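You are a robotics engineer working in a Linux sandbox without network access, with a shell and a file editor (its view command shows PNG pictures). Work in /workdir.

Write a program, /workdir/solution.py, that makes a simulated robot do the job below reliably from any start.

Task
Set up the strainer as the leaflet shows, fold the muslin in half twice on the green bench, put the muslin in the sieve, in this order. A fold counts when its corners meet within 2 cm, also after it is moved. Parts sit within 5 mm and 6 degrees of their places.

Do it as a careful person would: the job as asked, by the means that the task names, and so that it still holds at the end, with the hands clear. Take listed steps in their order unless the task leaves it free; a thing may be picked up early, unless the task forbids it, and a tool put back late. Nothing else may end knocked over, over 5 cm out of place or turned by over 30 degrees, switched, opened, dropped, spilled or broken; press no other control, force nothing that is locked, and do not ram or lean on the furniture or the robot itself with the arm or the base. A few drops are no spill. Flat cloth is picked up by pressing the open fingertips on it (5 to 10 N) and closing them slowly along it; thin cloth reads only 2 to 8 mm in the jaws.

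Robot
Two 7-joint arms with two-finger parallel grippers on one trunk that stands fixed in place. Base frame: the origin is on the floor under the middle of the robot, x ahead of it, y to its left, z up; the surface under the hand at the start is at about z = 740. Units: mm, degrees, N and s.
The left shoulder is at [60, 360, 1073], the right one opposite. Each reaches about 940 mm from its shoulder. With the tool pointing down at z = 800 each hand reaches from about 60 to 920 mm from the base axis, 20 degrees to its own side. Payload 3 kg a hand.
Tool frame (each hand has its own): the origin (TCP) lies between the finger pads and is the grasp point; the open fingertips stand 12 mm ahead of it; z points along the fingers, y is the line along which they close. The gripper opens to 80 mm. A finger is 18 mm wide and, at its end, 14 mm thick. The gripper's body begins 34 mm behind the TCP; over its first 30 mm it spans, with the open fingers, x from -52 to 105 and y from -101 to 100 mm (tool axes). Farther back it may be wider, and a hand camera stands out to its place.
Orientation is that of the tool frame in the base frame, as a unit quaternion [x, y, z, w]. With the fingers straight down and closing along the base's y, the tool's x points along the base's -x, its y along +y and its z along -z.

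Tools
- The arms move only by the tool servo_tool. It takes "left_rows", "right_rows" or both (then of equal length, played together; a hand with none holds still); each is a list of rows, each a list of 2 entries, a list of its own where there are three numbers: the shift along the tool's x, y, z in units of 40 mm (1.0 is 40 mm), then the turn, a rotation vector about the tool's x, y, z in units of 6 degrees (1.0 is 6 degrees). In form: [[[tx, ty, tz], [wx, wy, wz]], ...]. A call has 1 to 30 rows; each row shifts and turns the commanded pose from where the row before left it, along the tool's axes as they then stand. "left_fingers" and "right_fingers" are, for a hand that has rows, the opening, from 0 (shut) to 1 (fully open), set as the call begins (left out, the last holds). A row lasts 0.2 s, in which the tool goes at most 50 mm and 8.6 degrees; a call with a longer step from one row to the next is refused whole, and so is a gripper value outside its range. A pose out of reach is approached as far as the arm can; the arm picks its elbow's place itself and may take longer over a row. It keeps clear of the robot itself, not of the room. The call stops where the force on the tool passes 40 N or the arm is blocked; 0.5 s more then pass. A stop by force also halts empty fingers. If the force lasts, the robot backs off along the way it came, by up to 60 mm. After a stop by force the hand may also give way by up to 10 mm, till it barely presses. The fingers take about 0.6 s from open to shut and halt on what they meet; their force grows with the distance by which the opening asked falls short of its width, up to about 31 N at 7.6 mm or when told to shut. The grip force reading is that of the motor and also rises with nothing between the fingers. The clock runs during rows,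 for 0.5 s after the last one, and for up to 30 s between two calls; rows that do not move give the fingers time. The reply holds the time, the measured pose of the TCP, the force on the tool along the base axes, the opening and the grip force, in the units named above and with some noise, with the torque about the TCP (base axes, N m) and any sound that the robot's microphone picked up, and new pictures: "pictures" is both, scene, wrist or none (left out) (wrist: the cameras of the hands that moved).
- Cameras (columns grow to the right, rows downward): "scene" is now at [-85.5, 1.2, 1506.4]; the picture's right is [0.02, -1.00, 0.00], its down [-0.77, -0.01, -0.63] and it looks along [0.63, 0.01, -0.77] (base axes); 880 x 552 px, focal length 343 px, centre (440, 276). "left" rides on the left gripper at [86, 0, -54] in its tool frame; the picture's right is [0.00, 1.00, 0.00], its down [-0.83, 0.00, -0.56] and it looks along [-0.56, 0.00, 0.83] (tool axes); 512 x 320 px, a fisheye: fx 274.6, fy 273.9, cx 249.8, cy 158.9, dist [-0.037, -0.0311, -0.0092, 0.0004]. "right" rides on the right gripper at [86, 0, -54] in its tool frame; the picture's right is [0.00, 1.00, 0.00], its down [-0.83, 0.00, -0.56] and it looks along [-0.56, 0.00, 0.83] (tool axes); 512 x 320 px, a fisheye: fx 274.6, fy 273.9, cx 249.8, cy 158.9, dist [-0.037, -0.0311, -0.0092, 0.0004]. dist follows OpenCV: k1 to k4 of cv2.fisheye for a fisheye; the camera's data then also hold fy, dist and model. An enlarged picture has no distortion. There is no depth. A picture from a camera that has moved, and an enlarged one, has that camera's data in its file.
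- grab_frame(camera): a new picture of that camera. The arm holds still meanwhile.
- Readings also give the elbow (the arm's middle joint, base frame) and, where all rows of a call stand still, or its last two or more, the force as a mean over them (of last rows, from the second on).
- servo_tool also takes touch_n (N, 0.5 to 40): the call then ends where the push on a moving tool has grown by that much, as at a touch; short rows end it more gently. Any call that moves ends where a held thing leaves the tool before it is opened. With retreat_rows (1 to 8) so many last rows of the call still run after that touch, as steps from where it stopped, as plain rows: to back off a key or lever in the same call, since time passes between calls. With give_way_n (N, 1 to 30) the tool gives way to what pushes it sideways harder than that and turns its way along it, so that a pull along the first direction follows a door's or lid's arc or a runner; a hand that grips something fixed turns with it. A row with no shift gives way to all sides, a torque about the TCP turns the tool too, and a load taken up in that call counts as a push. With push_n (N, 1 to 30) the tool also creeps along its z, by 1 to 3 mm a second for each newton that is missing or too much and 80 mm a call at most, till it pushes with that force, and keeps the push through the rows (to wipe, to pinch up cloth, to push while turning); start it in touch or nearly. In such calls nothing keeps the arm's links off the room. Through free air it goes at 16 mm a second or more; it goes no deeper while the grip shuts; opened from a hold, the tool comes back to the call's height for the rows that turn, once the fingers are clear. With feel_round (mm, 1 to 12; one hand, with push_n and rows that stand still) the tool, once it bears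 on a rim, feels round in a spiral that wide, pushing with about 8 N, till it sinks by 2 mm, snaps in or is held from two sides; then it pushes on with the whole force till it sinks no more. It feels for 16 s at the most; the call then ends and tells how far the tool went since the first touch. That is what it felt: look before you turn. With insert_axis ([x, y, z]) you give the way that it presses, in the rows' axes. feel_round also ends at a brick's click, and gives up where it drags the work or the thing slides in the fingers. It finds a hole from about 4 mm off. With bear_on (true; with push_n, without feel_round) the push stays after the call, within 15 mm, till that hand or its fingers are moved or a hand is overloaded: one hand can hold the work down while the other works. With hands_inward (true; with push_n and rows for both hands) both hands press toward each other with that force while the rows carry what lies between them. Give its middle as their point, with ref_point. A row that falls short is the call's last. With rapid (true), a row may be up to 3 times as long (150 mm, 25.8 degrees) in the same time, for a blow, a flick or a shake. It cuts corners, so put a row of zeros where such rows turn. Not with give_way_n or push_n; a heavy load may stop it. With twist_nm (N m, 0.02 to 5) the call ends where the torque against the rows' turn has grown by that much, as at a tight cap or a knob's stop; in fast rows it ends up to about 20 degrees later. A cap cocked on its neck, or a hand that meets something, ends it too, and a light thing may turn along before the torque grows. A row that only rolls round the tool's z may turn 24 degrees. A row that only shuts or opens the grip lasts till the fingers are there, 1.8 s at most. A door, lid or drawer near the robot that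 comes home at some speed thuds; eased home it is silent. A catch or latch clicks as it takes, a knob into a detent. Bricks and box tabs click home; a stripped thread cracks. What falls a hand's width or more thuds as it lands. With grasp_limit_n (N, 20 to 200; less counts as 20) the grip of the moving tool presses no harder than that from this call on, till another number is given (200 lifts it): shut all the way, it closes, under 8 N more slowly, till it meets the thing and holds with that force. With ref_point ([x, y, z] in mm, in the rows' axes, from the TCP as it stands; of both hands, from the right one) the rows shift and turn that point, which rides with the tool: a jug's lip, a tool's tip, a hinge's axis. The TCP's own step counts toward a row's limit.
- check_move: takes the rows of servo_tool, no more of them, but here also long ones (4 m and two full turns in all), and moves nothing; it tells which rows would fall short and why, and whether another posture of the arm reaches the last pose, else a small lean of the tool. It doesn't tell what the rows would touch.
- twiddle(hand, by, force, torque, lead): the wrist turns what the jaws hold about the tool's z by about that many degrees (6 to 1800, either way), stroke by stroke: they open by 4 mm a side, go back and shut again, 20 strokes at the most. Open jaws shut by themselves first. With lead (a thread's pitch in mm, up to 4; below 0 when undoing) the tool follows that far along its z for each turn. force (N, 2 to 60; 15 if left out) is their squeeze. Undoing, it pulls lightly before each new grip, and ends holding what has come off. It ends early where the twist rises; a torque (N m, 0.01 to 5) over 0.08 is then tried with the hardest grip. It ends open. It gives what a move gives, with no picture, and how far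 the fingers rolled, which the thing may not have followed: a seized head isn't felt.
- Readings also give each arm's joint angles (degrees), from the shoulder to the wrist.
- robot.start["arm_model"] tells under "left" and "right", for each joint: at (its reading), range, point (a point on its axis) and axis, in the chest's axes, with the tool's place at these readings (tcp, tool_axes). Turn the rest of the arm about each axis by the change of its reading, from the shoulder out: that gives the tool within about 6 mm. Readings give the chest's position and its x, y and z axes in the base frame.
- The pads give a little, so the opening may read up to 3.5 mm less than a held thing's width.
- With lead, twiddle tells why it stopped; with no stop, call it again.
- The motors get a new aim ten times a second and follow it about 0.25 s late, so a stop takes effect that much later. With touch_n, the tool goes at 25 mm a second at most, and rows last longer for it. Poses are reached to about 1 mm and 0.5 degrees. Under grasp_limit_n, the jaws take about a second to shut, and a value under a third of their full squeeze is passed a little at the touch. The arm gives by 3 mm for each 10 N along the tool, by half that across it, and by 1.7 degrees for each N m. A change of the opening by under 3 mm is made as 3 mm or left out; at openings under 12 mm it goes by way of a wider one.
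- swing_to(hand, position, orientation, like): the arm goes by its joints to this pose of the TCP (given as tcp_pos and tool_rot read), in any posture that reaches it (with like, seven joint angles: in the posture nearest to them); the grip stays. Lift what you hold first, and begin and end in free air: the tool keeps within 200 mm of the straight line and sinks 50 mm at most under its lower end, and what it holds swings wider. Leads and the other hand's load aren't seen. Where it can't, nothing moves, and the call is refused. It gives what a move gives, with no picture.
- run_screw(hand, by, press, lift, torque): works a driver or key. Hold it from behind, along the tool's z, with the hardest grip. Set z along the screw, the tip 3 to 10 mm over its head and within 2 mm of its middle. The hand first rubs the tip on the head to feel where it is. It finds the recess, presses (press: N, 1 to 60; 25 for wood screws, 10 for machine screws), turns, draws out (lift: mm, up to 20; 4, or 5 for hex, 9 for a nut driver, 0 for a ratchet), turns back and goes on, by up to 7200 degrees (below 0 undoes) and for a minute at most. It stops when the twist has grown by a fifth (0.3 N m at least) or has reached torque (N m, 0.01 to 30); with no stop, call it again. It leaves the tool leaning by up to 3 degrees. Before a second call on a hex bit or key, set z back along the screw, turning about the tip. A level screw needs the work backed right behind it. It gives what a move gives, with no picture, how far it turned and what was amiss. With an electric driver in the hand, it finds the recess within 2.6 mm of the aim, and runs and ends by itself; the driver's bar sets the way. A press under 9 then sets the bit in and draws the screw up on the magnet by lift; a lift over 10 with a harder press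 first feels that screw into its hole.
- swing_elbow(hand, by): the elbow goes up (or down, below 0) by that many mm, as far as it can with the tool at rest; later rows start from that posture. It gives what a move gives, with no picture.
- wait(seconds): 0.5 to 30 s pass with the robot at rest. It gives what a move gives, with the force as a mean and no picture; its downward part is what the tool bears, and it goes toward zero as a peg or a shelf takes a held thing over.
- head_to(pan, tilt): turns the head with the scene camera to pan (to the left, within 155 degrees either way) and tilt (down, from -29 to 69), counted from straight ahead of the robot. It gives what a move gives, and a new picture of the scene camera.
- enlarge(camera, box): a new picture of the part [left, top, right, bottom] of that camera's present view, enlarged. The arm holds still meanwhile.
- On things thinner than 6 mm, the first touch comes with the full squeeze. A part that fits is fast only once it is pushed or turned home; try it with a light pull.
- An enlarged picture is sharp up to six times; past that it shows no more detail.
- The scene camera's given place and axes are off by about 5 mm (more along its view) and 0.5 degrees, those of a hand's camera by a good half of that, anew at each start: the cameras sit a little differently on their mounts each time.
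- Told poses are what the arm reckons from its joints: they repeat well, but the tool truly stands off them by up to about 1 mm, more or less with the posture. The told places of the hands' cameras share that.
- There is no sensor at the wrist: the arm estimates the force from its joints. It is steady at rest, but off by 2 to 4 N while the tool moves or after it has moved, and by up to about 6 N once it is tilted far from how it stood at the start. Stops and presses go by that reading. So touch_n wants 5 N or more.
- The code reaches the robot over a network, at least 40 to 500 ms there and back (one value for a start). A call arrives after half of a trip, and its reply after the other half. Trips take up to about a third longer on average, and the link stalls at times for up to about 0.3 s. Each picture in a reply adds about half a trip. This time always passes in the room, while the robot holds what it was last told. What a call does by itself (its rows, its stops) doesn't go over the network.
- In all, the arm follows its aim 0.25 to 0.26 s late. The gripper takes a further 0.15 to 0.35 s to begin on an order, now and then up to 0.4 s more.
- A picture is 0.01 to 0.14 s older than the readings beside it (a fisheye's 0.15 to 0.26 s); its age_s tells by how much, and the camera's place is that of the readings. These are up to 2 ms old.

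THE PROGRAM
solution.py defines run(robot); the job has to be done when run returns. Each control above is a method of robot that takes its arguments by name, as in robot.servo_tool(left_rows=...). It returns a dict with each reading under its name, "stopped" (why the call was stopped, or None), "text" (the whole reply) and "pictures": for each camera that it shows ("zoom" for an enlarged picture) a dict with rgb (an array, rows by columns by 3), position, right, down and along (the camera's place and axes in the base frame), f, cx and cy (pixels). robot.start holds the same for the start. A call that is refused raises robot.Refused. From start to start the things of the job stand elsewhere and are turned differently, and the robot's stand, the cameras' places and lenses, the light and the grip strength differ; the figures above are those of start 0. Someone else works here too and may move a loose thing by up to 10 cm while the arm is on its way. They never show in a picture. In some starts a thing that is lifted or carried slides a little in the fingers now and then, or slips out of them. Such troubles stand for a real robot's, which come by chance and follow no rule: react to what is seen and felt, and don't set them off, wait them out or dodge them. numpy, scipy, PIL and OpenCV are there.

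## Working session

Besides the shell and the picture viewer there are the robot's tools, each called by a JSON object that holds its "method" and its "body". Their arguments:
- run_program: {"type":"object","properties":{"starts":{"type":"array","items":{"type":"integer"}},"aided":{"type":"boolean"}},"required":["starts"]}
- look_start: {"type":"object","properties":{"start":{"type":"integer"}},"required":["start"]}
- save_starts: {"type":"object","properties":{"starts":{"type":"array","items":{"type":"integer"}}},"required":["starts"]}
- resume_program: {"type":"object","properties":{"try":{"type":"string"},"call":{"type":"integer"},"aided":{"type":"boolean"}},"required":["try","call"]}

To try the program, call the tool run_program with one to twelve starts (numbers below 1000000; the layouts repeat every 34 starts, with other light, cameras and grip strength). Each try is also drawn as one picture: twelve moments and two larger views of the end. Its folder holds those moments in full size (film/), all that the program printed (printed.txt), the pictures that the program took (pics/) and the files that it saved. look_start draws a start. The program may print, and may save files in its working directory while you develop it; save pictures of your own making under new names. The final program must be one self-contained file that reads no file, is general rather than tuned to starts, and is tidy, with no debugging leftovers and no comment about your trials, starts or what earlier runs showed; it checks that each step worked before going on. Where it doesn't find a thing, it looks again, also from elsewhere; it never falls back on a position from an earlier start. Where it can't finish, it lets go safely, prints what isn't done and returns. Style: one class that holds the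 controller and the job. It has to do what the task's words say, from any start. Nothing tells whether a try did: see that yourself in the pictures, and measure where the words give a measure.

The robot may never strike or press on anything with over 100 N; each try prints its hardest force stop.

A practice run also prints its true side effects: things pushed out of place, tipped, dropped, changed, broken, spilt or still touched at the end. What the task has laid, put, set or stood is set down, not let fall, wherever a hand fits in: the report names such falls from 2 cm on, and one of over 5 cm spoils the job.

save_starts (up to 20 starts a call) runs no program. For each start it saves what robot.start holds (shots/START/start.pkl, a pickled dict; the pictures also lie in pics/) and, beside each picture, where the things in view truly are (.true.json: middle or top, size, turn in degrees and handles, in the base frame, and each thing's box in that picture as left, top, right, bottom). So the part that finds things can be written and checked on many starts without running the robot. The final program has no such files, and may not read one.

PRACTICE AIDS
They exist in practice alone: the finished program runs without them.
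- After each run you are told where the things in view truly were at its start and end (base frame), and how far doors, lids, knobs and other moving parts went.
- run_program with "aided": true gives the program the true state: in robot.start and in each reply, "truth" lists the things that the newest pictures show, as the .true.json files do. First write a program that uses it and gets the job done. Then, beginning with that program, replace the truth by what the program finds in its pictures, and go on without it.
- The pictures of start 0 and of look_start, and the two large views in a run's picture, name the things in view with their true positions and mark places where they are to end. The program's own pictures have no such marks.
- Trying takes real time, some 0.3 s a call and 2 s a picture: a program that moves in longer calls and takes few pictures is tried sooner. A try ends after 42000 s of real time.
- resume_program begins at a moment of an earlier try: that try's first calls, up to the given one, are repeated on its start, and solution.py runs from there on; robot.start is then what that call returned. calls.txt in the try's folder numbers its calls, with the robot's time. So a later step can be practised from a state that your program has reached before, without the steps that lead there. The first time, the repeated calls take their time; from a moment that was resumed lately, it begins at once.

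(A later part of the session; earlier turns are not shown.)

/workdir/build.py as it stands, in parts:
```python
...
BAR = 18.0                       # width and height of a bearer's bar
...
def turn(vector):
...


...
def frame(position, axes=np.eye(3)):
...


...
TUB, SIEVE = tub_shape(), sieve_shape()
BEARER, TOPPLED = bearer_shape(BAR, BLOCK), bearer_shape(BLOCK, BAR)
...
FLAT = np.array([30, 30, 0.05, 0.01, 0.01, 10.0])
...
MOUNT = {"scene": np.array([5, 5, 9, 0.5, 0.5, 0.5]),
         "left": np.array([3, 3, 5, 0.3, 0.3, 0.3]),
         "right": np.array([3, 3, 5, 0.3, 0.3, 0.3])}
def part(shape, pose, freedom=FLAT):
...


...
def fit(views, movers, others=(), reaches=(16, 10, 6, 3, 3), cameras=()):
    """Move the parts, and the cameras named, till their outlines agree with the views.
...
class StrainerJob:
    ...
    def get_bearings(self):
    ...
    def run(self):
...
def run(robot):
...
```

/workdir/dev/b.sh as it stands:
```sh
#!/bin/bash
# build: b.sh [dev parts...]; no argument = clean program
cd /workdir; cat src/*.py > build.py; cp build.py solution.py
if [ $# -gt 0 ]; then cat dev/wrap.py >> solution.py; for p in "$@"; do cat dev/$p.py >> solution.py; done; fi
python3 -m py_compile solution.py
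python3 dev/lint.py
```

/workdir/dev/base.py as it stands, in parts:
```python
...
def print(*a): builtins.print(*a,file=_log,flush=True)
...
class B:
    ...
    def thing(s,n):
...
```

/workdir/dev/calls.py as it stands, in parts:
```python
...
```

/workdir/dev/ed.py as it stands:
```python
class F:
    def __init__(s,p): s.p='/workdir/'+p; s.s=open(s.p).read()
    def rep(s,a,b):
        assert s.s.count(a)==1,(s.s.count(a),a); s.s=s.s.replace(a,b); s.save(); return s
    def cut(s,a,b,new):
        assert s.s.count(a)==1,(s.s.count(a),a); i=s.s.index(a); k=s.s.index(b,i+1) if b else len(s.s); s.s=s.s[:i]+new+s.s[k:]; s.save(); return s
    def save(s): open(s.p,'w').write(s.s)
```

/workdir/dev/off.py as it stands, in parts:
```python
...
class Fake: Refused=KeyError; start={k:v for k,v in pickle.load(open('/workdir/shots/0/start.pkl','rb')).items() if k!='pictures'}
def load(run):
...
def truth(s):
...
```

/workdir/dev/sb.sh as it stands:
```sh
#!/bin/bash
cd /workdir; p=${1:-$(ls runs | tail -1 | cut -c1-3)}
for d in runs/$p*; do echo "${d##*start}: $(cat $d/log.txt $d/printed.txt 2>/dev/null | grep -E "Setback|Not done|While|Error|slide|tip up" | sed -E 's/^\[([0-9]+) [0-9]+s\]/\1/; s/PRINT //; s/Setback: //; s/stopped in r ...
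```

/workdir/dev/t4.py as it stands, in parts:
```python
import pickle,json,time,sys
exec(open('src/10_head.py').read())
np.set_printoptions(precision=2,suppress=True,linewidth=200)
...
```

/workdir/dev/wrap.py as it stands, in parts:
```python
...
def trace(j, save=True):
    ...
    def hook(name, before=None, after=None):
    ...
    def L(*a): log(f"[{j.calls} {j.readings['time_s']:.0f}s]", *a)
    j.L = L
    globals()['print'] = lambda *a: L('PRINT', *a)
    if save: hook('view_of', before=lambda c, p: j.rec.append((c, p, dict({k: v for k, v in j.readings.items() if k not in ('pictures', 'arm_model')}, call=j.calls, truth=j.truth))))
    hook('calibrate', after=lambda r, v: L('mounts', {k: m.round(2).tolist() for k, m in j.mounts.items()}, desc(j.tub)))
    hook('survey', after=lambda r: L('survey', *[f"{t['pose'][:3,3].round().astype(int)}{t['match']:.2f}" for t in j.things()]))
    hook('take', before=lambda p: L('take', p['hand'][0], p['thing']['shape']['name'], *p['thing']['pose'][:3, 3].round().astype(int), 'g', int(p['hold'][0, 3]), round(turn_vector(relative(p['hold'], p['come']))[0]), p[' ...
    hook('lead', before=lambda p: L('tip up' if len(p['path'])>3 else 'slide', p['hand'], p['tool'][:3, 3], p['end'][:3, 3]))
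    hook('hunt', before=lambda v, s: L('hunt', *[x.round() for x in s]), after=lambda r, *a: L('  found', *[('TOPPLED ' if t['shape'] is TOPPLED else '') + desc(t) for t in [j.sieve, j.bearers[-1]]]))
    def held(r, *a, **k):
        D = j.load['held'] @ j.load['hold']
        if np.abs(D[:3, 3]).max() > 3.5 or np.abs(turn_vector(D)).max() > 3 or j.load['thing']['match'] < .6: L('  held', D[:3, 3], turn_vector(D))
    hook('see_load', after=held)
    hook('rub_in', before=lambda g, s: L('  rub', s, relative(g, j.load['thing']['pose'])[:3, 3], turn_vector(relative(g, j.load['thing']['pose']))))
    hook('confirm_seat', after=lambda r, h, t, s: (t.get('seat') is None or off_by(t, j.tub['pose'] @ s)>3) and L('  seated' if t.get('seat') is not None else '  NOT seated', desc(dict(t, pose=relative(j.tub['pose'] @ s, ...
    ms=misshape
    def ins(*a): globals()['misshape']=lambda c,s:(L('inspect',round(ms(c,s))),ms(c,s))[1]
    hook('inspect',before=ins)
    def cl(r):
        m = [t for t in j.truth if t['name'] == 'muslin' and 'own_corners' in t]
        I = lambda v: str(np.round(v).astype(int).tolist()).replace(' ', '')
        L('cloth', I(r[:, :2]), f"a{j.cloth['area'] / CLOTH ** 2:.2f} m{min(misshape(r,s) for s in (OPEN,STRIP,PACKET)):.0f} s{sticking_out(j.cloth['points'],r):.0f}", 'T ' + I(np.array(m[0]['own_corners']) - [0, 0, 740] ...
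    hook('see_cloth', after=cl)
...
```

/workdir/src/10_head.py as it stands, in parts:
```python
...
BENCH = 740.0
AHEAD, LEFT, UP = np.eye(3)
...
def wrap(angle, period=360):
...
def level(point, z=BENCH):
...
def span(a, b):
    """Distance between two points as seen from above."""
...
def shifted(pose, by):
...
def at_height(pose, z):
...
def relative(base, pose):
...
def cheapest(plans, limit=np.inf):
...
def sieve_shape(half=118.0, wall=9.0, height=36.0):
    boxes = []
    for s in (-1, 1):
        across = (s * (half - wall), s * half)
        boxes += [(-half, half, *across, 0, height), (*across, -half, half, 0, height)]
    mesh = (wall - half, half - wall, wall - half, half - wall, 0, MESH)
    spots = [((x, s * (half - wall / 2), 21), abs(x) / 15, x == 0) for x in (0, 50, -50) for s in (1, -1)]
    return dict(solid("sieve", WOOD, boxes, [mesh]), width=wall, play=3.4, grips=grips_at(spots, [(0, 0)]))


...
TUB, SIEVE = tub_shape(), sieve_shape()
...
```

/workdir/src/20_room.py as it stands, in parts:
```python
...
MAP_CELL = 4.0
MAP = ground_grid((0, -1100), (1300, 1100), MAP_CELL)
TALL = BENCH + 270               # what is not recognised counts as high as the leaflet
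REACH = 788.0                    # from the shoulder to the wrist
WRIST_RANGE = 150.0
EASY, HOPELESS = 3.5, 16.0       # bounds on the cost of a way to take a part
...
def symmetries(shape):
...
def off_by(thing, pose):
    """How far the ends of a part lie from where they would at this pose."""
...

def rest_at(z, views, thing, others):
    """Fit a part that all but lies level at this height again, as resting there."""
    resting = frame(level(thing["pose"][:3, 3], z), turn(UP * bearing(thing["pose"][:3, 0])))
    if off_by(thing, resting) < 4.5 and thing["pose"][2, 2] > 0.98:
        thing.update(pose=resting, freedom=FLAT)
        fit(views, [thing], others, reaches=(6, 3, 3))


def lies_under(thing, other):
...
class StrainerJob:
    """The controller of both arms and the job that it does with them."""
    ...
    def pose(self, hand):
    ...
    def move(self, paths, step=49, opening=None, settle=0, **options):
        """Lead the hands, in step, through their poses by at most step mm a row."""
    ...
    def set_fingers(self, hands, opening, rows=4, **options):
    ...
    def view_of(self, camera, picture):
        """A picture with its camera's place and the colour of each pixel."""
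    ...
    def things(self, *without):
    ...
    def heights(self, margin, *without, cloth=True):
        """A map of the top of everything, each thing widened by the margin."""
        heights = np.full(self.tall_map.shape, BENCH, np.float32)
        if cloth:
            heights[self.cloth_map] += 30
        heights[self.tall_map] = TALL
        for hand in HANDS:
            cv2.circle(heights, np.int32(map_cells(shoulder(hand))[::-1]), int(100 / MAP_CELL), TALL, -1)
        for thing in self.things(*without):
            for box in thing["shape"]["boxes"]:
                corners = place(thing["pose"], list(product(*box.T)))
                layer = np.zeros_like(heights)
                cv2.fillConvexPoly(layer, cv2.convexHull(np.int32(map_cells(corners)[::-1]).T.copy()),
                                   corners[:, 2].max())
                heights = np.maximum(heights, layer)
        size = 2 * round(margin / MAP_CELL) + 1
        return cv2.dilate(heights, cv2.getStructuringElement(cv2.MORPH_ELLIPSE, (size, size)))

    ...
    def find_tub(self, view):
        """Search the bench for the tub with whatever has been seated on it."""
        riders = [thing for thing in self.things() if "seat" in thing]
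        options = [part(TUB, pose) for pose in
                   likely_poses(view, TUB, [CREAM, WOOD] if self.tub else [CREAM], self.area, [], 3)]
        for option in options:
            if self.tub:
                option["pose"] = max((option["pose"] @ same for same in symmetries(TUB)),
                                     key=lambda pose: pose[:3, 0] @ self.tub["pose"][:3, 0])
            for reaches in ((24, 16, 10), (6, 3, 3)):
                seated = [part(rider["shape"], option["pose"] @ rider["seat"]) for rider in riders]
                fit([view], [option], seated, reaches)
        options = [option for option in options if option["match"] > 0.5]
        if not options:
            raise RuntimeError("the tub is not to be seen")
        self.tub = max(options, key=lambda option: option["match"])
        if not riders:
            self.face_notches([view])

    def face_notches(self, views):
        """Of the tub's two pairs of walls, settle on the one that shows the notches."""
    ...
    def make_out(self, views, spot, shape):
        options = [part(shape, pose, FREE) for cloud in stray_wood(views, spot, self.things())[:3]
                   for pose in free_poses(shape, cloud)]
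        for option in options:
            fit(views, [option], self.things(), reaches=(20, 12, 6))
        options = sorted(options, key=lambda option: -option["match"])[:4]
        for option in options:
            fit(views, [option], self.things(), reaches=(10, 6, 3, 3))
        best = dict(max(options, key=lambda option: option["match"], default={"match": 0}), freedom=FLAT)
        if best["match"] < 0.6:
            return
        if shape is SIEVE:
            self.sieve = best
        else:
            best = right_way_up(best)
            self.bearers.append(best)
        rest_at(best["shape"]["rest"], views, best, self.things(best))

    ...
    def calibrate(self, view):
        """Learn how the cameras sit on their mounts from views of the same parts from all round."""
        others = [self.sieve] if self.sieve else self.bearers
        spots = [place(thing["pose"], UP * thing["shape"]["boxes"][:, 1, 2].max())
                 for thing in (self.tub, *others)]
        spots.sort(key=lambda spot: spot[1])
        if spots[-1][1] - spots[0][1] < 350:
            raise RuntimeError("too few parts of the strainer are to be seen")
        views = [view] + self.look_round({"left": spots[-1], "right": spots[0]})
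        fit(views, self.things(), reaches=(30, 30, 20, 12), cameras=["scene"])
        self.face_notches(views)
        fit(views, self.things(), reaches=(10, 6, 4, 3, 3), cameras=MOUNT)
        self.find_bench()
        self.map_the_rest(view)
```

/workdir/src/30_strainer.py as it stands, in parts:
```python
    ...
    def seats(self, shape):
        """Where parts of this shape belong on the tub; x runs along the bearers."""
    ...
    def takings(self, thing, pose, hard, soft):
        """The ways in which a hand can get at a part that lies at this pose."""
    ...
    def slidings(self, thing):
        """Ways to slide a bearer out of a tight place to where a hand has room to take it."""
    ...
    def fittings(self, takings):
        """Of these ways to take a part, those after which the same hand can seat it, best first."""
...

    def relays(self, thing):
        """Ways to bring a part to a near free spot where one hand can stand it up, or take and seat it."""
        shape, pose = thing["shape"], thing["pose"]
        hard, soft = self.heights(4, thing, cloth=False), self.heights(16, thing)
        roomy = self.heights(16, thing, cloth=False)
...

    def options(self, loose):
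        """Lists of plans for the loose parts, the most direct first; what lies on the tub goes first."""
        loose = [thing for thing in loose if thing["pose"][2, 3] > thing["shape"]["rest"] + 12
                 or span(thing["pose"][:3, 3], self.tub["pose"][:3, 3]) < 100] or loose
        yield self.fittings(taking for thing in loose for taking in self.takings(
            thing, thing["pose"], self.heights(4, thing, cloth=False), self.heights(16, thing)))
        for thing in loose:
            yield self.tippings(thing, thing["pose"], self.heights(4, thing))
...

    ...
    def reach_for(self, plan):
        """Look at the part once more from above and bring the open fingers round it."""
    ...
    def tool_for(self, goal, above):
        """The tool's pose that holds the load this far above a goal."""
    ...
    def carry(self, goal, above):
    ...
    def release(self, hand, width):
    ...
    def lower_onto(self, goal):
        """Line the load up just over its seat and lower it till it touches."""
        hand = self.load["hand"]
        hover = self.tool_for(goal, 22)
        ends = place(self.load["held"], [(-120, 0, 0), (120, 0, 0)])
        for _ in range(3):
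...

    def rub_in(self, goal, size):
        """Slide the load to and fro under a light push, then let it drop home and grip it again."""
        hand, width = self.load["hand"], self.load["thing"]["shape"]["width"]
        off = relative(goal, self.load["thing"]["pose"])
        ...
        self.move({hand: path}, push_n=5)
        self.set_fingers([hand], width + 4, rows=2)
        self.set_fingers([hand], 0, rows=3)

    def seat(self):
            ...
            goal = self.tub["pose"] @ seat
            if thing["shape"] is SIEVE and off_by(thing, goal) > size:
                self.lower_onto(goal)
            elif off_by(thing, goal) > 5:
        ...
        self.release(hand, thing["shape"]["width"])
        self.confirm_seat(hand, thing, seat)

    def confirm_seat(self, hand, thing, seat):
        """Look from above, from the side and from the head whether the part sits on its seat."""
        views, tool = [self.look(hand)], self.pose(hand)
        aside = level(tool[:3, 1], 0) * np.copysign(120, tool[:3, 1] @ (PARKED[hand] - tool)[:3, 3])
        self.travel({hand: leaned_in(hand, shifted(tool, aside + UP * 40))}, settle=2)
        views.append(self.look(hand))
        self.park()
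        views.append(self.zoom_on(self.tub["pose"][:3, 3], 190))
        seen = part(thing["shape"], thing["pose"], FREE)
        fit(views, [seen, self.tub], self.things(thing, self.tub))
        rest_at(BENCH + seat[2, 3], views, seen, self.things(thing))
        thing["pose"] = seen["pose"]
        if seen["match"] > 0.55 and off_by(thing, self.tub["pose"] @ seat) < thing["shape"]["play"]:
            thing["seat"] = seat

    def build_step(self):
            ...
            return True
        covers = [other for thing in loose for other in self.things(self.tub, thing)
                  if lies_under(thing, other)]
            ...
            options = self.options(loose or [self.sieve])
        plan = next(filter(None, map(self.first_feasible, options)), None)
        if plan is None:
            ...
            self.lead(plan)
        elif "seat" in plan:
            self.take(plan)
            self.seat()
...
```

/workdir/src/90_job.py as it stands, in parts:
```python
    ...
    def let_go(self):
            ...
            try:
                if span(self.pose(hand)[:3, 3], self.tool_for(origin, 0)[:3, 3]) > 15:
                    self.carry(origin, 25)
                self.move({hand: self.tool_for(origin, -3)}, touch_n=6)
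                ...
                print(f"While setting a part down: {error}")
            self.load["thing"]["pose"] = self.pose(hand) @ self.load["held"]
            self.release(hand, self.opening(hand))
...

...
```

```bash
cd /workdir && python3 - <<'E'
exec(open('/workdir/dev/ed.py').read())
F('src/20_room.py').rep('''        heights[self.tall_map] = TALL
''','''        rise = np.cumsum(self.tall_map, axis=0)[self.tall_map] * MAP_CELL
        heights[self.tall_map] = np.minimum(TALL_FRONT + rise, TALL)
''').rep('''TALL = BENCH + 270               # what is not recognised counts as high as the leaflet
''','''TALL_FRONT = BENCH + 150         # what is not recognised counts as a jar at its front,
TALL = BENCH + 270               # and rises from there to the height of the leaning leaflet
''')
F('src/10_head.py').rep("play=3.4","play=2.4")
f=F('src/30_strainer.py')
f.rep('''        hand = self.load["hand"]
        hover = self.tool_for(goal, 22)
''','''        hand, aside = self.load["hand"], level((self.load["thing"]["pose"] - goal)[:3, 3], 0)
        if np.linalg.norm(aside) > 6:
            self.move({hand: [shifted(self.tool_for(goal, 45), by) for by in (aside, 0)]}, step=15)
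        hover = self.tool_for(goal, 22)
''').rep('''            if thing["shape"] is SIEVE and off_by(thing, goal) > size:
''','''            astray = span(thing["pose"][:3, 3], goal[:3, 3]) > 6
            if astray or (thing["shape"] is SIEVE and off_by(thing, goal) > size):
''').rep('''        self.confirm_seat(hand, thing, seat)

    def confirm_seat(self, hand, thing, seat):
''','''        self.confirm_seat(hand, thing, seat)

    def nudge(self, plan):
        """Slide the sieve on the bearers by as much as it was seen to lie off its seat."""
        hand, sieve = plan["hand"], plan["thing"]
        self.reach_for(plan)
        self.set_fingers([hand], 0)
        try:
            self.move({hand: shifted(plan["nudge"] @ self.pose(hand), UP / 2)}, step=1.5, settle=2)
            sieve["pose"] = plan["nudge"] @ sieve["pose"]
        finally:
            self.release(hand, SIEVE["width"])
        self.confirm_seat(hand, sieve, relative(self.tub["pose"], *self.seats(SIEVE)), leeway=1)

    def confirm_seat(self, hand, thing, seat, leeway=0):
''').rep('''@ seat) < thing["shape"]["play"]:''','''@ seat) < thing["shape"]["play"] + leeway:''').rep('''    def relays(self, thing):
''','''    def nudgings(self, takings):
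        """Of these ways to take a part, those that slide home a sieve that all but sits on its seat."""
        plans, (seat,) = [], self.seats(SIEVE)
        for taking in takings:
            if taking["thing"] is self.sieve and off_by(self.sieve, seat) < 7:
                nudge = max((seat @ same @ np.linalg.inv(self.sieve["pose"]) for same in symmetries(SIEVE)),
                            key=np.trace)
                plans.append(dict(taking, nudge=nudge, end=nudge @ taking["tool"]))
        return cheapest(plans, HOPELESS)

    def relays(self, thing):
''').rep('''        yield self.fittings(taking for thing in loose for taking in self.takings(
            thing, thing["pose"], self.heights(4, thing, cloth=False), self.heights(16, thing)))
''','''        takings = [taking for thing in loose for taking in self.takings(
            thing, thing["pose"], self.heights(4, thing, cloth=False), self.heights(16, thing))]
        yield self.nudgings(takings)
        yield self.fittings(takings)
''').rep('''        elif "seat" in plan:
''','''        elif "nudge" in plan:
            self.nudge(plan)
        elif "seat" in plan:
''')
F('src/90_job.py').cut('''            try:
                if span(self.pose(hand)''','''            self.load["thing"]["pose"] = self.pose''','''            with suppress(RuntimeError):
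                if span(self.pose(hand)[:3, 3], self.tool_for(origin, 0)[:3, 3]) > 15:
                    self.carry(origin, 25)
            with suppress(RuntimeError):
                self.move({hand: at_height(self.pose(hand), self.tool_for(origin, -3)[2, 3])}, touch_n=6)
''')
F('dev/wrap.py').rep("lambda r, h, t, s: (t.get('seat') is None or off_by(t, j.tub['pose'] @ s)>3)","lambda r, h, t, s, **k: (t is j.sieve or t.get('seat') is None or off_by(t, j.tub['pose'] @ s)>3)").rep("    hook('hunt',","    hook('nudge', before=lambda p: L('nudge', p['hand'], (p['end']-p['tool'])[:3,3]))\n    hook('hunt',")
E
sed -i 's/|slide|tip up"/|slide|tip up|seated|nudge"/' dev/sb.sh; dev/b.sh full; python3 dev/ways.py; sed -n 17,32p src/90_job.py
```

```text
    def let_go(self):
        """Set down what is still held, open the fingers and raise the hands."""
        if self.load and self.opening(self.load["hand"]) > 4:
            hand, origin = self.load["hand"], self.load["origin"]
            with suppress(RuntimeError):
                if span(self.pose(hand)[:3, 3], self.tool_for(origin, 0)[:3, 3]) > 15:
                    self.carry(origin, 25)
            with suppress(RuntimeError):
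                self.move({hand: at_height(self.pose(hand), self.tool_for(origin, -3)[2, 3])}, touch_n=6)
            self.load["thing"]["pose"] = self.pose(hand) @ self.load["held"]
            self.release(hand, self.opening(hand))
        if self.load:
            self.load["thing"].update(lost=True, pose=self.pose(self.load["hand"]) @ self.load["held"])
            self.load = None
        for hand in HANDS:
            elbow = self.readings[hand + "_elbow"]
```

{"method": "run_program", "body": {"starts": [4083,4088,4089,4090,1044,1048,1032,1035]}}

```text
start 4083: the program ran to its end; ended at 613 s after 352 calls; force stops 0; side effects: none; picture: runs/120_start4083/film.png
truly, at the start (base frame, mm): straining tub middle [687.0, -312.0, 777.0], turned 0.0 degrees; wooden bearer middle [439.0, 432.0, 759.0], turned 92.0 degrees; wooden bearer middle [394.0, 100.0, 759.0], turned -91.0 degrees; wooden bearer middle [468.0, -277.0, 759.0], turned -117.0 degrees; sieve middle [609.0, 371.0, 758.0], turned 2.0 degrees; muslin middle [617.0, 53.0, 750.0], its own corners [[467.0, 148.0, 741.0], [524.0, -87.0, 741.0], [734.0, -44.0, 741.0], [709.0, 202.0, 741.0]], 57% lying open; green bench top [720.0, 50.0, 740.0], turned -90.0 degrees; sieve top [609.0, 371.0, 744.0], turned 2.0 degrees
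truly, at the end (base frame, mm): straining tub middle [689.0, -312.0, 777.0], turned 0.0 degrees; wooden bearer middle [690.0, -238.0, 814.0], turned -180.0 degrees; wooden bearer middle [691.0, -313.0, 814.0], turned -180.0 degrees; wooden bearer middle [691.0, -388.0, 814.0], turned -180.0 degrees; sieve middle [690.0, -313.0, 841.0], turned -89.0 degrees; muslin middle [703.0, -332.0, 831.0], its own corners [[765.0, -419.0, 830.0], [770.0, -415.0, 829.0], [766.0, -415.0, 828.0], [767.0, -415.0, 828.0]], 28% lying open; green bench top [720.0, 50.0, 740.0], turned -90.0 degrees; sieve top [690.0, -313.0, 827.0], turned 1.0 degrees

start 4088: the program ran to its end; ended at 1267 s after 725 calls; force stops 0; side effects: none; picture: runs/120_start4088/film.png
truly, at the start (base frame, mm): straining tub middle [562.0, -428.0, 777.0], turned 161.0 degrees; wooden bearer middle [338.0, 210.0, 759.0], turned -85.0 degrees; wooden bearer middle [321.0, -109.0, 759.0], turned -78.0 degrees; wooden bearer middle [312.0, -434.0, 759.0], turned -88.0 degrees; sieve middle [558.0, 233.0, 758.0], turned 116.0 degrees; muslin middle [573.0, -99.0, 740.0], its own corners [[391.0, 51.0, 741.0], [423.0, -270.0, 741.0], [745.0, -245.0, 741.0], [713.0, 77.0, 741.0]], 100% lying open; green bench top [620.0, -100.0, 740.0], turned -90.0 degrees; sieve top [558.0, 233.0, 744.0], turned 116.0 degrees; leaflet middle [853.0, -67.0, 873.0], turned -92.0 degrees
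truly, at the end (base frame, mm): straining tub middle [550.0, -424.0, 777.0], turned 162.0 degrees; wooden bearer middle [528.0, -495.0, 814.0], turned 162.0 degrees; wooden bearer middle [516.0, -657.0, 759.0], turned 180.0 degrees; wooden bearer middle [390.0, -476.0, 749.0], turned -106.0 degrees; sieve middle [558.0, 233.0, 758.0], turned 116.0 degrees; muslin middle [573.0, -99.0, 740.0], its own corners [[391.0, 51.0, 741.0], [423.0, -270.0, 741.0], [745.0, -245.0, 741.0], [713.0, 77.0, 741.0]], 100% lying open; green bench top [620.0, -100.0, 740.0], turned -90.0 degrees; sieve top [558.0, 233.0, 744.0], turned 116.0 degrees

start 4089: the program ran to its end; ended at 467 s after 254 calls; force stops 0; side effects: none; picture: runs/120_start4089/film.png
truly, at the start (base frame, mm): straining tub middle [756.0, -397.0, 777.0], turned 119.0 degrees; wooden bearer middle [452.0, 373.0, 759.0], turned -70.0 degrees; wooden bearer middle [436.0, -8.0, 759.0], turned -96.0 degrees; wooden bearer middle [499.0, -254.0, 759.0], turned -92.0 degrees; sieve middle [667.0, 384.0, 758.0], turned -167.0 degrees; muslin middle [635.0, -10.0, 740.0], its own corners [[459.0, 146.0, 741.0], [479.0, -173.0, 741.0], [802.0, -161.0, 741.0], [781.0, 162.0, 741.0]], 100% lying open; green bench top [720.0, 0.0, 740.0], turned -90.0 degrees; sieve top [667.0, 384.0, 744.0], turned -167.0 degrees; leaflet middle [926.0, 12.0, 873.0], turned -91.0 degrees
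truly, at the end (base frame, mm): straining tub middle [757.0, -396.0, 777.0], turned 120.0 degrees; wooden bearer middle [693.0, -433.0, 814.0], turned 120.0 degrees; wooden bearer middle [823.0, -359.0, 814.0], turned 119.0 degrees; wooden bearer middle [757.0, -396.0, 814.0], turned 120.0 degrees; sieve middle [757.0, -396.0, 841.0], turned 119.0 degrees; muslin middle [746.0, -419.0, 831.0], its own corners [[703.0, -513.0, 829.0], [710.0, -511.0, 829.0], [712.0, -519.0, 828.0], [708.0, -514.0, 828.0]], 28% lying open; green bench top [720.0, 0.0, 740.0], turned -90.0 degrees; sieve top [757.0, -396.0, 827.0], turned 119.0 degrees

start 4090: the program ran to its end; ended at 700 s after 330 calls; force stops 0; side effects: none; picture: runs/120_start4090/film.png
truly, at the start (base frame, mm): straining tub middle [751.0, -448.0, 777.0], turned 117.0 degrees; wooden bearer middle [489.0, 422.0, 759.0], turned 81.0 degrees; wooden bearer middle [438.0, -4.0, 759.0], turned -91.0 degrees; wooden bearer middle [518.0, -384.0, 759.0], turned 81.0 degrees; sieve middle [687.0, 338.0, 758.0], turned 10.0 degrees; muslin middle [667.0, 3.0, 750.0], its own corners [[517.0, 98.0, 741.0], [574.0, -136.0, 741.0], [784.0, -93.0, 741.0], [759.0, 152.0, 741.0]], 57% lying open; green bench top [770.0, 0.0, 740.0], turned -90.0 degrees; sieve top [687.0, 338.0, 744.0], turned 10.0 degrees
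truly, at the end (base frame, mm): straining tub middle [751.0, -446.0, 777.0], turned 117.0 degrees; wooden bearer middle [684.0, -480.0, 814.0], turned -63.0 degrees; wooden bearer middle [818.0, -412.0, 814.0], turned 117.0 degrees; wooden bearer middle [750.0, -446.0, 814.0], turned -63.0 degrees; sieve middle [751.0, -446.0, 841.0], turned 27.0 degrees; muslin middle [740.0, -466.0, 831.0], its own corners [[693.0, -557.0, 830.0], [694.0, -556.0, 829.0], [693.0, -562.0, 828.0], [690.0, -560.0, 828.0]], 28% lying open; green bench top [770.0, 0.0, 740.0], turned -90.0 degrees; sieve top [751.0, -446.0, 827.0], turned 117.0 degrees

start 1044: the program ran to its end; ended at 513 s after 266 calls; force stops 0; side effects: none; picture: runs/120_start1044/film.png
truly, at the start (base frame, mm): straining tub middle [708.0, -406.0, 777.0], turned -86.0 degrees; wooden bearer middle [479.0, 229.0, 759.0], turned -91.0 degrees; wooden bearer middle [479.0, -110.0, 759.0], turned 89.0 degrees; wooden bearer middle [490.0, -412.0, 759.0], turned -102.0 degrees; sieve middle [668.0, 233.0, 758.0], turned 25.0 degrees; muslin middle [667.0, -97.0, 750.0], its own corners [[517.0, -2.0, 741.0], [574.0, -236.0, 741.0], [784.0, -193.0, 741.0], [759.0, 52.0, 741.0]], 57% lying open; green bench top [770.0, -100.0, 740.0], turned -90.0 degrees; sieve top [668.0, 233.0, 744.0], turned 25.0 degrees
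truly, at the end (base frame, mm): straining tub middle [707.0, -406.0, 777.0], turned -86.0 degrees; wooden bearer middle [632.0, -411.0, 814.0], turned -86.0 degrees; wooden bearer middle [782.0, -401.0, 814.0], turned 94.0 degrees; wooden bearer middle [707.0, -406.0, 814.0], turned -86.0 degrees; sieve middle [708.0, -406.0, 841.0], turned 4.0 degrees; muslin middle [725.0, -390.0, 831.0], its own corners [[802.0, -327.0, 831.0], [800.0, -325.0, 830.0], [805.0, -326.0, 829.0], [805.0, -326.0, 828.0]], 27% lying open; green bench top [770.0, -100.0, 740.0], turned -90.0 degrees; sieve top [708.0, -406.0, 827.0], turned -86.0 degrees

start 1048: the program ran to its end; ended at 493 s after 243 calls; force stops 0; side effects: none; picture: runs/120_start1048/film.png
truly, at the start (base frame, mm): straining tub middle [748.0, -579.0, 777.0], turned -145.0 degrees; wooden bearer middle [394.0, 197.0, 759.0], turned 86.0 degrees; wooden bearer middle [400.0, -101.0, 759.0], turned 100.0 degrees; wooden bearer middle [416.0, -430.0, 759.0], turned 91.0 degrees; sieve middle [618.0, 165.0, 758.0], turned -174.0 degrees; muslin middle [617.0, -147.0, 750.0], its own corners [[467.0, -52.0, 741.0], [524.0, -286.0, 741.0], [734.0, -243.0, 741.0], [709.0, 2.0, 741.0]], 57% lying open; green bench top [720.0, -150.0, 740.0], turned -90.0 degrees; sieve top [618.0, 165.0, 744.0], turned -174.0 degrees
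truly, at the end (base frame, mm): straining tub middle [748.0, -580.0, 777.0], turned -145.0 degrees; wooden bearer middle [705.0, -519.0, 814.0], turned 35.0 degrees; wooden bearer middle [791.0, -641.0, 814.0], turned 35.0 degrees; wooden bearer middle [748.0, -579.0, 814.0], turned 35.0 degrees; sieve middle [749.0, -580.0, 841.0], turned 125.0 degrees; muslin middle [740.0, -600.0, 831.0], its own corners [[702.0, -698.0, 830.0], [707.0, -697.0, 830.0], [707.0, -703.0, 829.0], [705.0, -699.0, 828.0]], 28% lying open; green bench top [720.0, -150.0, 740.0], turned -90.0 degrees; sieve top [749.0, -580.0, 827.0], turned -145.0 degrees

start 1032: the program ran to its end; ended at 682 s after 341 calls; force stops 0; side effects: none; picture: runs/120_start1032/film.png
truly, at the start (base frame, mm): straining tub middle [716.0, -397.0, 777.0], turned 105.0 degrees; wooden bearer middle [519.0, 478.0, 759.0], turned 86.0 degrees; wooden bearer middle [440.0, 102.0, 759.0], turned -93.0 degrees; wooden bearer middle [458.0, -279.0, 759.0], turned -89.0 degrees; sieve middle [716.0, 393.0, 758.0], turned -89.0 degrees; muslin middle [617.0, 53.0, 750.0], its own corners [[467.0, 148.0, 741.0], [524.0, -86.0, 741.0], [734.0, -43.0, 741.0], [709.0, 202.0, 741.0]], 57% lying open; green bench top [720.0, 50.0, 740.0], turned -90.0 degrees; sieve top [716.0, 393.0, 744.0], turned -89.0 degrees; leaflet middle [895.0, -9.0, 873.0], turned -97.0 degrees
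truly, at the end (base frame, mm): straining tub middle [716.0, -398.0, 777.0], turned 105.0 degrees; wooden bearer middle [642.0, -416.0, 814.0], turned 105.0 degrees; wooden bearer middle [716.0, -398.0, 814.0], turned -75.0 degrees; wooden bearer middle [788.0, -379.0, 814.0], turned -75.0 degrees; sieve middle [716.0, -398.0, 841.0], turned -75.0 degrees; muslin middle [730.0, -378.0, 831.0], its own corners [[793.0, -295.0, 830.0], [793.0, -295.0, 829.0], [796.0, -298.0, 828.0], [797.0, -302.0, 828.0]], 27% lying open; green bench top [720.0, 50.0, 740.0], turned -90.0 degrees; sieve top [716.0, -398.0, 827.0], turned 105.0 degrees

start 1035: the program ran to its end; ended at 2422 s after 1085 calls; force stops 0; side effects: green bench tin was pushed out of place; picture: runs/120_start1035/film.png
truly, at the start (base frame, mm): straining tub middle [671.0, -527.0, 777.0], turned -173.0 degrees; wooden bearer middle [359.0, 232.0, 759.0], turned 73.0 degrees; wooden bearer middle [317.0, -89.0, 759.0], turned -85.0 degrees; wooden bearer middle [412.0, -539.0, 759.0], turned 56.0 degrees; sieve middle [624.0, 290.0, 758.0], turned -140.0 degrees; muslin middle [517.0, -147.0, 750.0], its own corners [[367.0, -52.0, 741.0], [424.0, -287.0, 741.0], [634.0, -243.0, 741.0], [609.0, 2.0, 741.0]], 57% lying open; green bench top [620.0, -150.0, 740.0], turned -90.0 degrees; sieve top [624.0, 290.0, 744.0], turned -140.0 degrees
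truly, at the end (base frame, mm): straining tub middle [693.0, -632.0, 777.0], turned 172.0 degrees; wooden bearer middle [359.0, 232.0, 759.0], turned 73.0 degrees; wooden bearer middle [491.0, -780.0, 749.0], turned 0.0 degrees; wooden bearer middle [767.0, -641.0, 824.0], turned 82.0 degrees; sieve middle [624.0, 290.0, 758.0], turned -140.0 degrees; muslin middle [517.0, -147.0, 750.0], its own corners [[367.0, -52.0, 741.0], [424.0, -287.0, 741.0], [634.0, -243.0, 741.0], [609.0, 2.0, 741.0]], 57% lying open; green bench top [620.0, -150.0, 740.0], turned -90.0 degrees; sieve top [624.0, 290.0, 744.0], turned -140.0 degrees
```

```bash
cd /workdir && dev/sb.sh
```

```text
1032: 173   seated [0.7 0.1 0. ] [-0.  0. -0.] m0.96;240 pinch;
1035: 53   NOT seated [ 1.1 -0.   8.6] [ 0.5 -0.1 -0.6] m0.95;95   NOT seated [1.6 1.  8.4] [ 0.2 -0.1 -0.4] m0.94;138   NOT seated [1.6 0.5 8.4] [ 0.5 -0.2 -0.5] m0.95;180   NOT seated [1.  0.9 8.3] [ 0.4 -0.1 -0.2] m0.94;221   NOT seated [1.3 0.3 8.4] [ 0.5 -0.1 -0.7] m0.94;261   NOT seated [ 0.9 -0.6  8.4] [ 0.6 -0.  -0.9] m0.95;303   NOT seated [  0.8 -20.5   8.1] [ 2.6 -0.1 -0.9] m0.95;345   NOT seated [1.  0.2 8.3] [ 0.3 -0.1 -0.9] m0.95;386   NOT seated [1.1 0.9 8.3] [ 0.5 -0.1 -1.4] m0.93;427   NOT seated [0.5 1.2 8.3] [ 0.6 -0.1 -0.6] m0.93;467   NOT seated [1.2 1.4 8.4] [ 0.7 -0.1 -1.2] m0.96;508   NOT seated [1.1 0.2 8.3] [ 0.4 -0.2 -1.3] m0.97;
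1044: 110   seated [0.5 0.3 0.1] [ 0.  0. -0.] m0.97;151 pinch;
1048: 113   seated [0.6 0.2 0. ] [ 0.2 -0.   0. ] m0.98;
4083: 163   NOT seated [ 3.4 -1.4  5.6] [ 0.1 -2.4  0.1] m0.97;196   seated [-0.  -0.2  0.2] [ 0.3 -0.   0. ] m0.88;237 pinch;
4088: 81   NOT seated [ 0.  -3.3  6.5] [-1.9 -2.2 -1.5] m0.95;118 DROP;127 the bearer is not where it was seen;164 DROP;177 the bearer is not where it was seen;201 DROP;221 DROP;724 Not done: set up the strainer; find the bench's edge; fold the muslin twice and put it in the sieve; see the muslin lie folded in the sieve;
4089: 114 DROP;149   seated [0.7 0.9 0. ] [-0.5  0.   0. ] m0.99;
4090: 102 DROP;186   seated [0.4 0.5 0. ] [-0.1  0.   0. ] m0.97;227 pinch;
```

```bash
cd /workdir && head -3 runs/120_start1035/log.txt | cut -c1-250; head -1 runs/109_start1035/log.txt | cut -c1-250; grep -Ev "survey|mounts" runs/120_start4088/log.txt | sed -E "s,; the commanded pose.*,,; s,found .[^]]*. .[^]]*. m[0-9.]*,found," | sed -n 2,48p | cut -c1-120; python3 dev/calls.py 4 480 120_start1035:3,6,9,12
```

```text
[12 25s] mounts {'scene': [-0.55, -1.27, 0.34, -0.05, -0.13, -0.05], 'left': [3.89, -4.17, 0.71, 0.13, -0.07, 0.14], 'right': [2.51, 1.0, -1.94, -0.23, 0.33, -0.03]} [ 670.2 -527.7  739.9] [96.6 -0.   0. ] m0.81
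[15 34s] survey [ 670 -528  740]0.90 [624 289 740]0.97 [ 411 -541  759]0.96 [358 232 759]0.95 [316 -91 759]0.95
[16 34s] take r bearer 316 -91 759 g -62 0 
[12 25s] mounts {'scene': [-1.07, -1.03, 0.43, -0.03, -0.1, -0.06], 'left': [3.74, -4.29, 0.67, 0.12, -0.05, 0.17], 'right': [2.53, 0.97, -1.94, -0.24, 0.33, -0.04]} [ 670.3 -527.6  739.9] [6.7 0.  0. ] m0.93
[30 55s]   rub 2.0 [ 0.5 -0.4  3.3] [ 0.  -1.7  0.1]
[44 76s] take r bearer 338 210 759 g -62 0 
[59 106s]   rub 2.0 [0.8 1.4 5.5] [-0.5 -1.9  0.6]
[63 115s]   rub 2.6 [-0.9  0.8  4.4] [-0.6 -2.2  0.7]
[67 125s]   rub 3.4 [-0.   1.1  4.6] [-1.  -2.3  0.6]
[71 135s]   rub 4.5 [ 0.3 -1.1  4.4] [-1.5 -2.2 -0.2]
[81 154s]   NOT seated [ 0.  -3.3  6.5] [-1.9 -2.2 -1.5] m0.95
[83 154s] take r bearer 559 -430 820 g -62 0 
[99 177s]   rub 2.0 [-0.3 -0.1 12. ] [-0.  -0.   0.2]
[112 196s] take r bearer 312 -434 759 g 130 -18 [ 292. -481.]
[118 207s] STOP stopped in row 2 (right hand): the held thing left the tool
[118 208s] PRINT Setback: stopped in row 2 (right hand): the held thing left the tool
[125 219s] take r bearer 302 -435 759 g -130 0 [ 292. -481.]
[127 224s] PRINT Setback: the bearer is not where it was seen
[130 229s] hunt [ 302. -435.  759.]
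[136 242s]   found [ 302.7 -434.3  759. ] [-89.3  -0.    0. ] m0.93
[137 242s] take r bearer 303 -434 759 g -130 0 [ 292. -481.]
[156 269s] take r bearer 292 -481 759 g -62 0 
[164 281s] STOP stopped in row 2 (right hand): the held thing left the tool
[164 283s] PRINT Setback: stopped in row 2 (right hand): the held thing left the tool
[168 290s] hunt [ 291. -482.  784.]
[174 304s]   found [ 537.5 -496.3  814.1] [-18.6   0.1  -0.1] m0.99
[175 304s] take r bearer 537 -496 814 g -30 0 [ 492. -656.]
[177 309s] PRINT Setback: the bearer is not where it was seen
[179 314s] hunt [ 537. -496.  814.]
[191 344s]   found [ 291.4 -483.1  759. ] [89.6  0.  -0. ] m0.93
[192 344s] take r bearer 291 -483 759 g -75 0 
[201 358s] STOP stopped in row 6 (right hand): the held thing left the tool
[201 358s] EXTRA heard thud
[201 360s] PRINT Setback: stopped in row 6 (right hand): the held thing left the tool
[204 364s] hunt [ 398. -447.  874.]
[210 378s]   found TOPPLED [ 393.  -477.2  749. ] [72.7  0.  -0. ] m0.94
[211 378s] take r bearer 537 -497 814 g -130 0 [ 542. -656.]
[221 394s] STOP stopped in row 11 (right hand): the held thing left the tool
[221 397s] PRINT Setback: stopped in row 11 (right hand): the held thing left the tool
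[224 402s] hunt [ 541. -657.  784.]
[230 417s]   found [ 541.6 -658.   759. ] [-2.9  0.   0. ] m0.97
[231 417s] take r bearer 561 -426 814 g -75 0 [ 767. -531.]
[249 451s] take r bearer 542 -658 759 g -62 0 
[263 473s]   held [-0.3  0.4 -2.8] [ 0.1 -3.4 -0.2]
[263 473s]   rub 2.0 [-1.5 -0.4  6.1] [-0.2 -2.1  0.2]
[267 483s]   held [-0.1  0.1 -2.7] [ 0.2 -4.  -0.3]
[267 483s]   rub 2.6 [-0.1  0.2  5.6] [-0.3 -2.4  0.1]
[271 493s]   held [ 0.4  0.2 -2.6] [ 0.3 -4.1 -0.2]
[271 493s]   rub 3.4 [-0.2  0.3  5.2] [-0.5 -2.3  0.1]
[275 502s]   held [ 0.7  0.2 -2.7] [ 0.4 -3.4 -0.2]
[275 502s]   rub 4.5 [0.4 0.7 4.6] [-0.6 -1.8  0.2]
4
```

View /workdir/view/a.png

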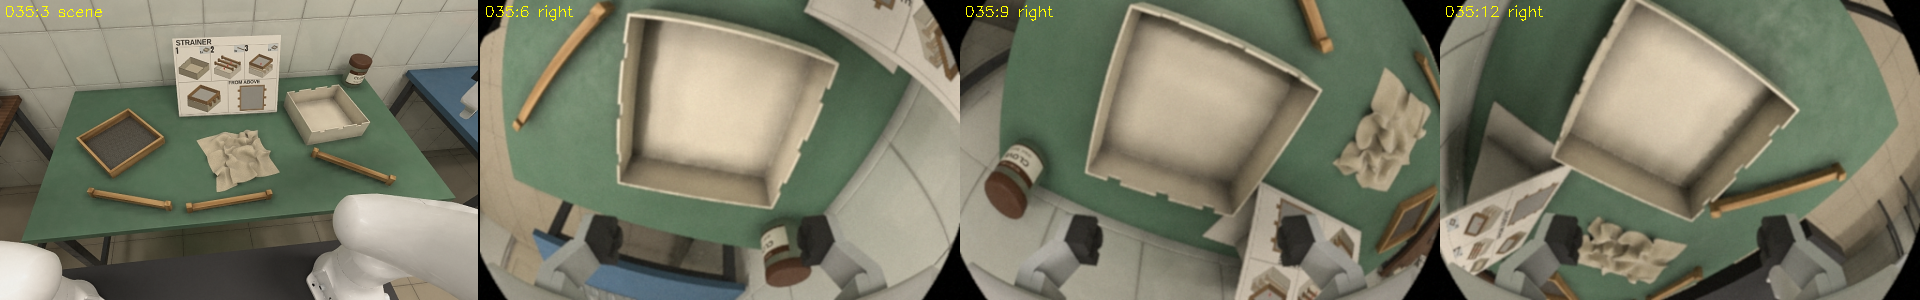

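```bash
cd /workdir && grep -Ev "mounts|held \[" runs/120_start4088/log.txt | sed -E "s,; the commanded pose.*,,; s,found .[^]]*. .[^]]*. m[0-9.]*,found,; s/(survey .[^]]*.[0-9.]+) .[^]]*.[0-9.]+/\1/" | awk -F'[[ ]' '($2>150 && $2<232 && /survey/) || ($2>275 && !/survey|rub [234].[046]/)' | head -50| cut -c1-130; python3 dev/calls.py 4 480 120_start4088:155,168,224,275
```

```text
[155 269s] survey [ 561 -426  740]0.98 [ 561 -426  814]0.96 [ 537 -497  814]0.96 [ 292 -481  759]0.84
[174 304s] survey [ 561 -426  740]0.98 [ 561 -426  814]0.96 [ 537 -497  814]0.96 [ 537 -496  814]0.99
[191 344s] survey [ 561 -426  740]0.98 [ 561 -426  814]0.96 [ 537 -497  814]0.96 [ 291 -483  759]0.93
[210 378s] survey [ 561 -426  740]0.97 [ 561 -426  814]0.96 [ 537 -497  814]0.96 [ 393 -477  749]0.94
[230 417s] survey [ 561 -426  740]0.99 [ 561 -426  814]0.96 [ 393 -477  749]0.87 [ 542 -658  759]0.97
[287 522s] take r bearer 533 -498 814 g -62 0 [ 517. -656.]
[304 550s] take r bearer 512 -656 759 g -62 0 
[331 600s]   rub 4.5 [ 0.  -0.5  3. ] [-0.2 -1.1 -0.3]
[343 620s] take r bearer 531 -498 814 g -75 0 [ 517. -656.]
[360 647s] take r bearer 767 -531 759 g -62 0 
[389 693s] take r bearer 531 -498 814 g 130 0 [ 717. -581.]
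[408 723s] take r bearer 715 -575 759 g -62 0 
[436 768s] take r bearer 531 -497 814 g -130 0 [ 717. -581.]
[455 800s] take r bearer 717 -581 759 g -75 0 
[485 848s] take r bearer 532 -498 814 g -62 0 [ 692. -631.]
[502 879s] take r bearer 692 -631 759 g -62 0 
[530 925s] take r bearer 531 -498 814 g -75 0 [ 692. -631.]
[547 956s] take r bearer 692 -631 759 g -75 0 
[576 1003s] take r bearer 531 -496 814 g 130 0 [ 717. -606.]
[597 1044s] take r bearer 717 -606 759 g -62 0 
[625 1089s] take r bearer 530 -496 814 g -62 -12 [ 717. -606.]
[644 1122s] take r bearer 717 -606 759 g -75 0 
[666 1156s] take r bearer 529 -496 814 g -62 12 [ 742. -581.]
[686 1192s] take r bearer 741 -584 759 g -62 0 
[713 1244s]   rub 4.5 [ 0.2 -0.3  4.3] [ 0.1 -1.6 -0.3]
[724 1266s] PRINT Not done: set up the strainer; find the bench's edge; fold the muslin twice and put it in the sieve; see the mus
[725 1266s] END
4
```

View /workdir/view/a.png

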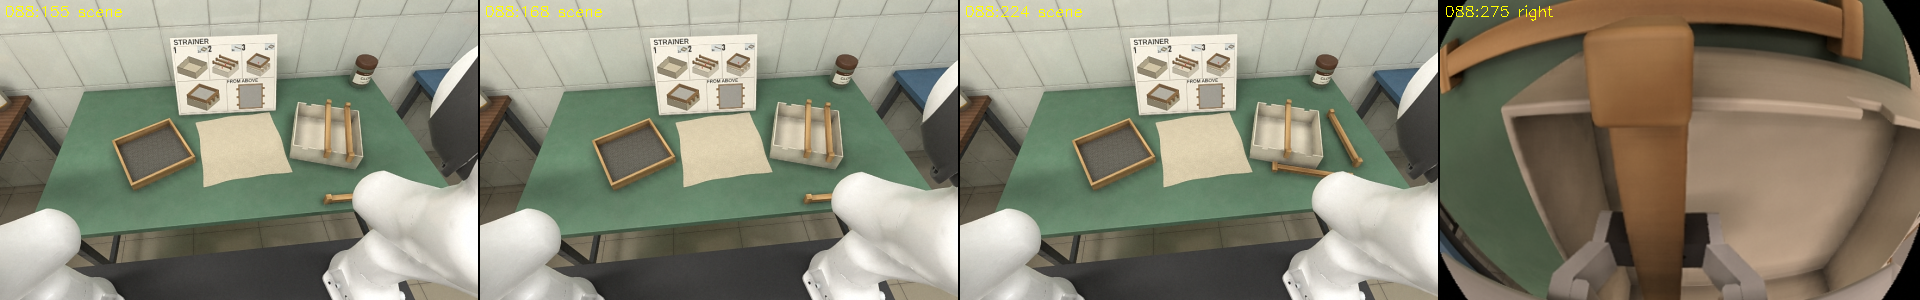

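```bash
cd /workdir && python3 - <<'E'
exec(open('/workdir/dev/ed.py').read())
F('src/20_room.py').rep('''        self.face_notches(views)
        fit(views, self.things(), reaches=(10, 6, 4, 3, 3), cameras=MOUNT)
''','''        for reaches in ((10, 6, 4, 3), (4, 3, 3)):
            self.face_notches(views)
            fit(views, self.things(), reaches=reaches, cameras=MOUNT)
''').rep('''        options = sorted(options, key=lambda option: -option["match"])[:4]
        for option in options:
            fit(views, [option], self.things(), reaches=(10, 6, 3, 3))
        best = dict(max(options, key=lambda option: option["match"], default={"match": 0}), freedom=FLAT)
        if best["match"] < 0.6:
            return
''','''            options = [option for option in options if not any(map(partial(coincide, option), self.bearers))]
            options = sorted(options, key=lambda option: -option["match"])[:4]
        if not options or options[0]["match"] < 0.6:
            return
        best = dict(options[0], freedom=FLAT)
''').rep('''        for option in options:
            fit(views, [option], self.things(), reaches=(20, 12, 6))
''','''        for reaches in ((20, 12, 6), (10, 6, 3, 3)):
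            for option in options:
                fit(views, [option], self.things(), reaches)
''').rep('''def rest_at(z''','''def coincide(thing, other):
    return off_by(thing, other["pose"]) < BAR - 3


def rest_at(z''')
f=F('src/30_strainer.py')
f.cut('''        """Lists of plans for the loose parts, the most''','''        takings = [taking for thing in loose''','''        """Lists of plans for these parts, the most direct first."""
''')
f.cut('''        covers = [other for thing in loose''','''        plan = next(filter(None''','''        piles = [(thing, other) for thing in loose for other in self.things(self.tub, thing)
                 if lies_under(thing, other)]
        if loose and span(self.sieve["pose"][:3, 3], self.tub["pose"][:3, 3]) < 200:
            options = [self.relays(self.sieve)]
        elif piles:
            lower, upper = max(piles, key=lambda pile: pile[1]["pose"][2, 3])
            options = [self.slidings(lower) if "seat" in upper else [], self.relays(upper)]
        else:
            options = chain(self.options([*filter(self.in_the_way, loose)]),
                            self.options(loose or [self.sieve]))
''')
f.rep('''    def options(self, loose):
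''','''    def in_the_way(self, bearer):
        """Whether a loose bearer lies on something, or where the seated ones would cover it."""
        return (bearer["pose"][2, 3] > bearer["shape"]["rest"] + 12
                or any(lies_under(bearer, part(BEARER, seat)) for seat in self.seats(BEARER)))

    def options(self, loose):
''')
f.rep('''        """Slide the load to and fro under a light push, then let it drop home and grip it again."""
''','''        """Slide the load about under a light push, jiggle it between loose jaws and grip it again."""
''').rep('''        self.set_fingers([hand], width + 4, rows=2)
''','''        self.set_fingers([hand], width + 4, rows=2)
        self.move({hand: [shifted(self.pose(hand), by * size * goal[:3, 1]) for by in (1.5, -1.5, 0)]}, step=2)
''')
E
dev/b.sh full
cat > dev/nt.py <<'E'
exec(open('/workdir/dev/off.py').read())
from multiprocessing import Pool
def one(run):
    rec=pickle.load(open(run+'/rec.pkl','rb'))[:8]; j=StrainerJob(Fake()); V=[]
    for c,p,r in rec: j.readings=r; V.append(j.view_of(c,p))
    j.move=lambda *a:0; j.look=lambda c:V[0]; j.zoom=lambda *a:V[1]; j.look_round=lambda s:V[2:8]; o=[]
    def fn(views):
        options = [part(TUB, j.tub["pose"] @ frame(0, turn(UP * yaw))) for yaw in (0, 90)]
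        for option in options: fit(views, [option], reaches=(3, 3))
        T=truth(int(run.split('start')[1]))[0]['pose']; options.sort(key=lambda q:-abs(q['pose'][:3,0]@T[:3,0]))
        o.append(round(100*(options[0]['match']-options[1]['match'])))
        j.tub.update(max(options, key=lambda option: option["match"]))
    j.face_notches=fn; j.get_bearings(); return run[-4:],o
if __name__=='__main__': print(*Pool(2).map(one,sorted(glob.glob('/workdir/runs/1[012][049]_start????'))))
E
OMP_NUM_THREADS=1 python3 dev/nt.py | tr -d "',"
```

```text
(1027 [8 13 14]) (1028 [7 8 9]) (1029 [10 6 14]) (1030 [8 2 13]) (1031 [9 5 13]) (1032 [10 6 13]) (1033 [9 12 12]) (1034 [9 9 12]) (1035 [8 1 12]) (1036 [8 7 13]) (1032 [10 5 13]) (1043 [10 7 14]) (1044 [10 4 13]) (1046 [10 4 12]) (1047 [12 12 15]) (1048 [10 5 14]) (3018 [9 3 13]) (3025 [10 11 14]) (3062 [1 6 10]) (3066 [9 12 14]) (4080 [7 7 12]) (4081 [7 6 14]) (4082 [2 6 9]) (4083 [-2 7 13]) (4084 [10 4 11]) (4085 [10 13 13]) (4086 [10 11 13]) (4087 [10 11 14]) (4088 [9 4 11]) (4089 [9 6 14]) (4090 [8 10 14]) (4091 [9 12 13]) (1032 [10 6 13]) (1035 [8 0 12]) (1044 [9 3 12]) (1048 [10 5 13]) (4083 [-2 7 13]) (4088 [9 5 11]) (4089 [9 7 14]) (4090 [8 10 13])
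```

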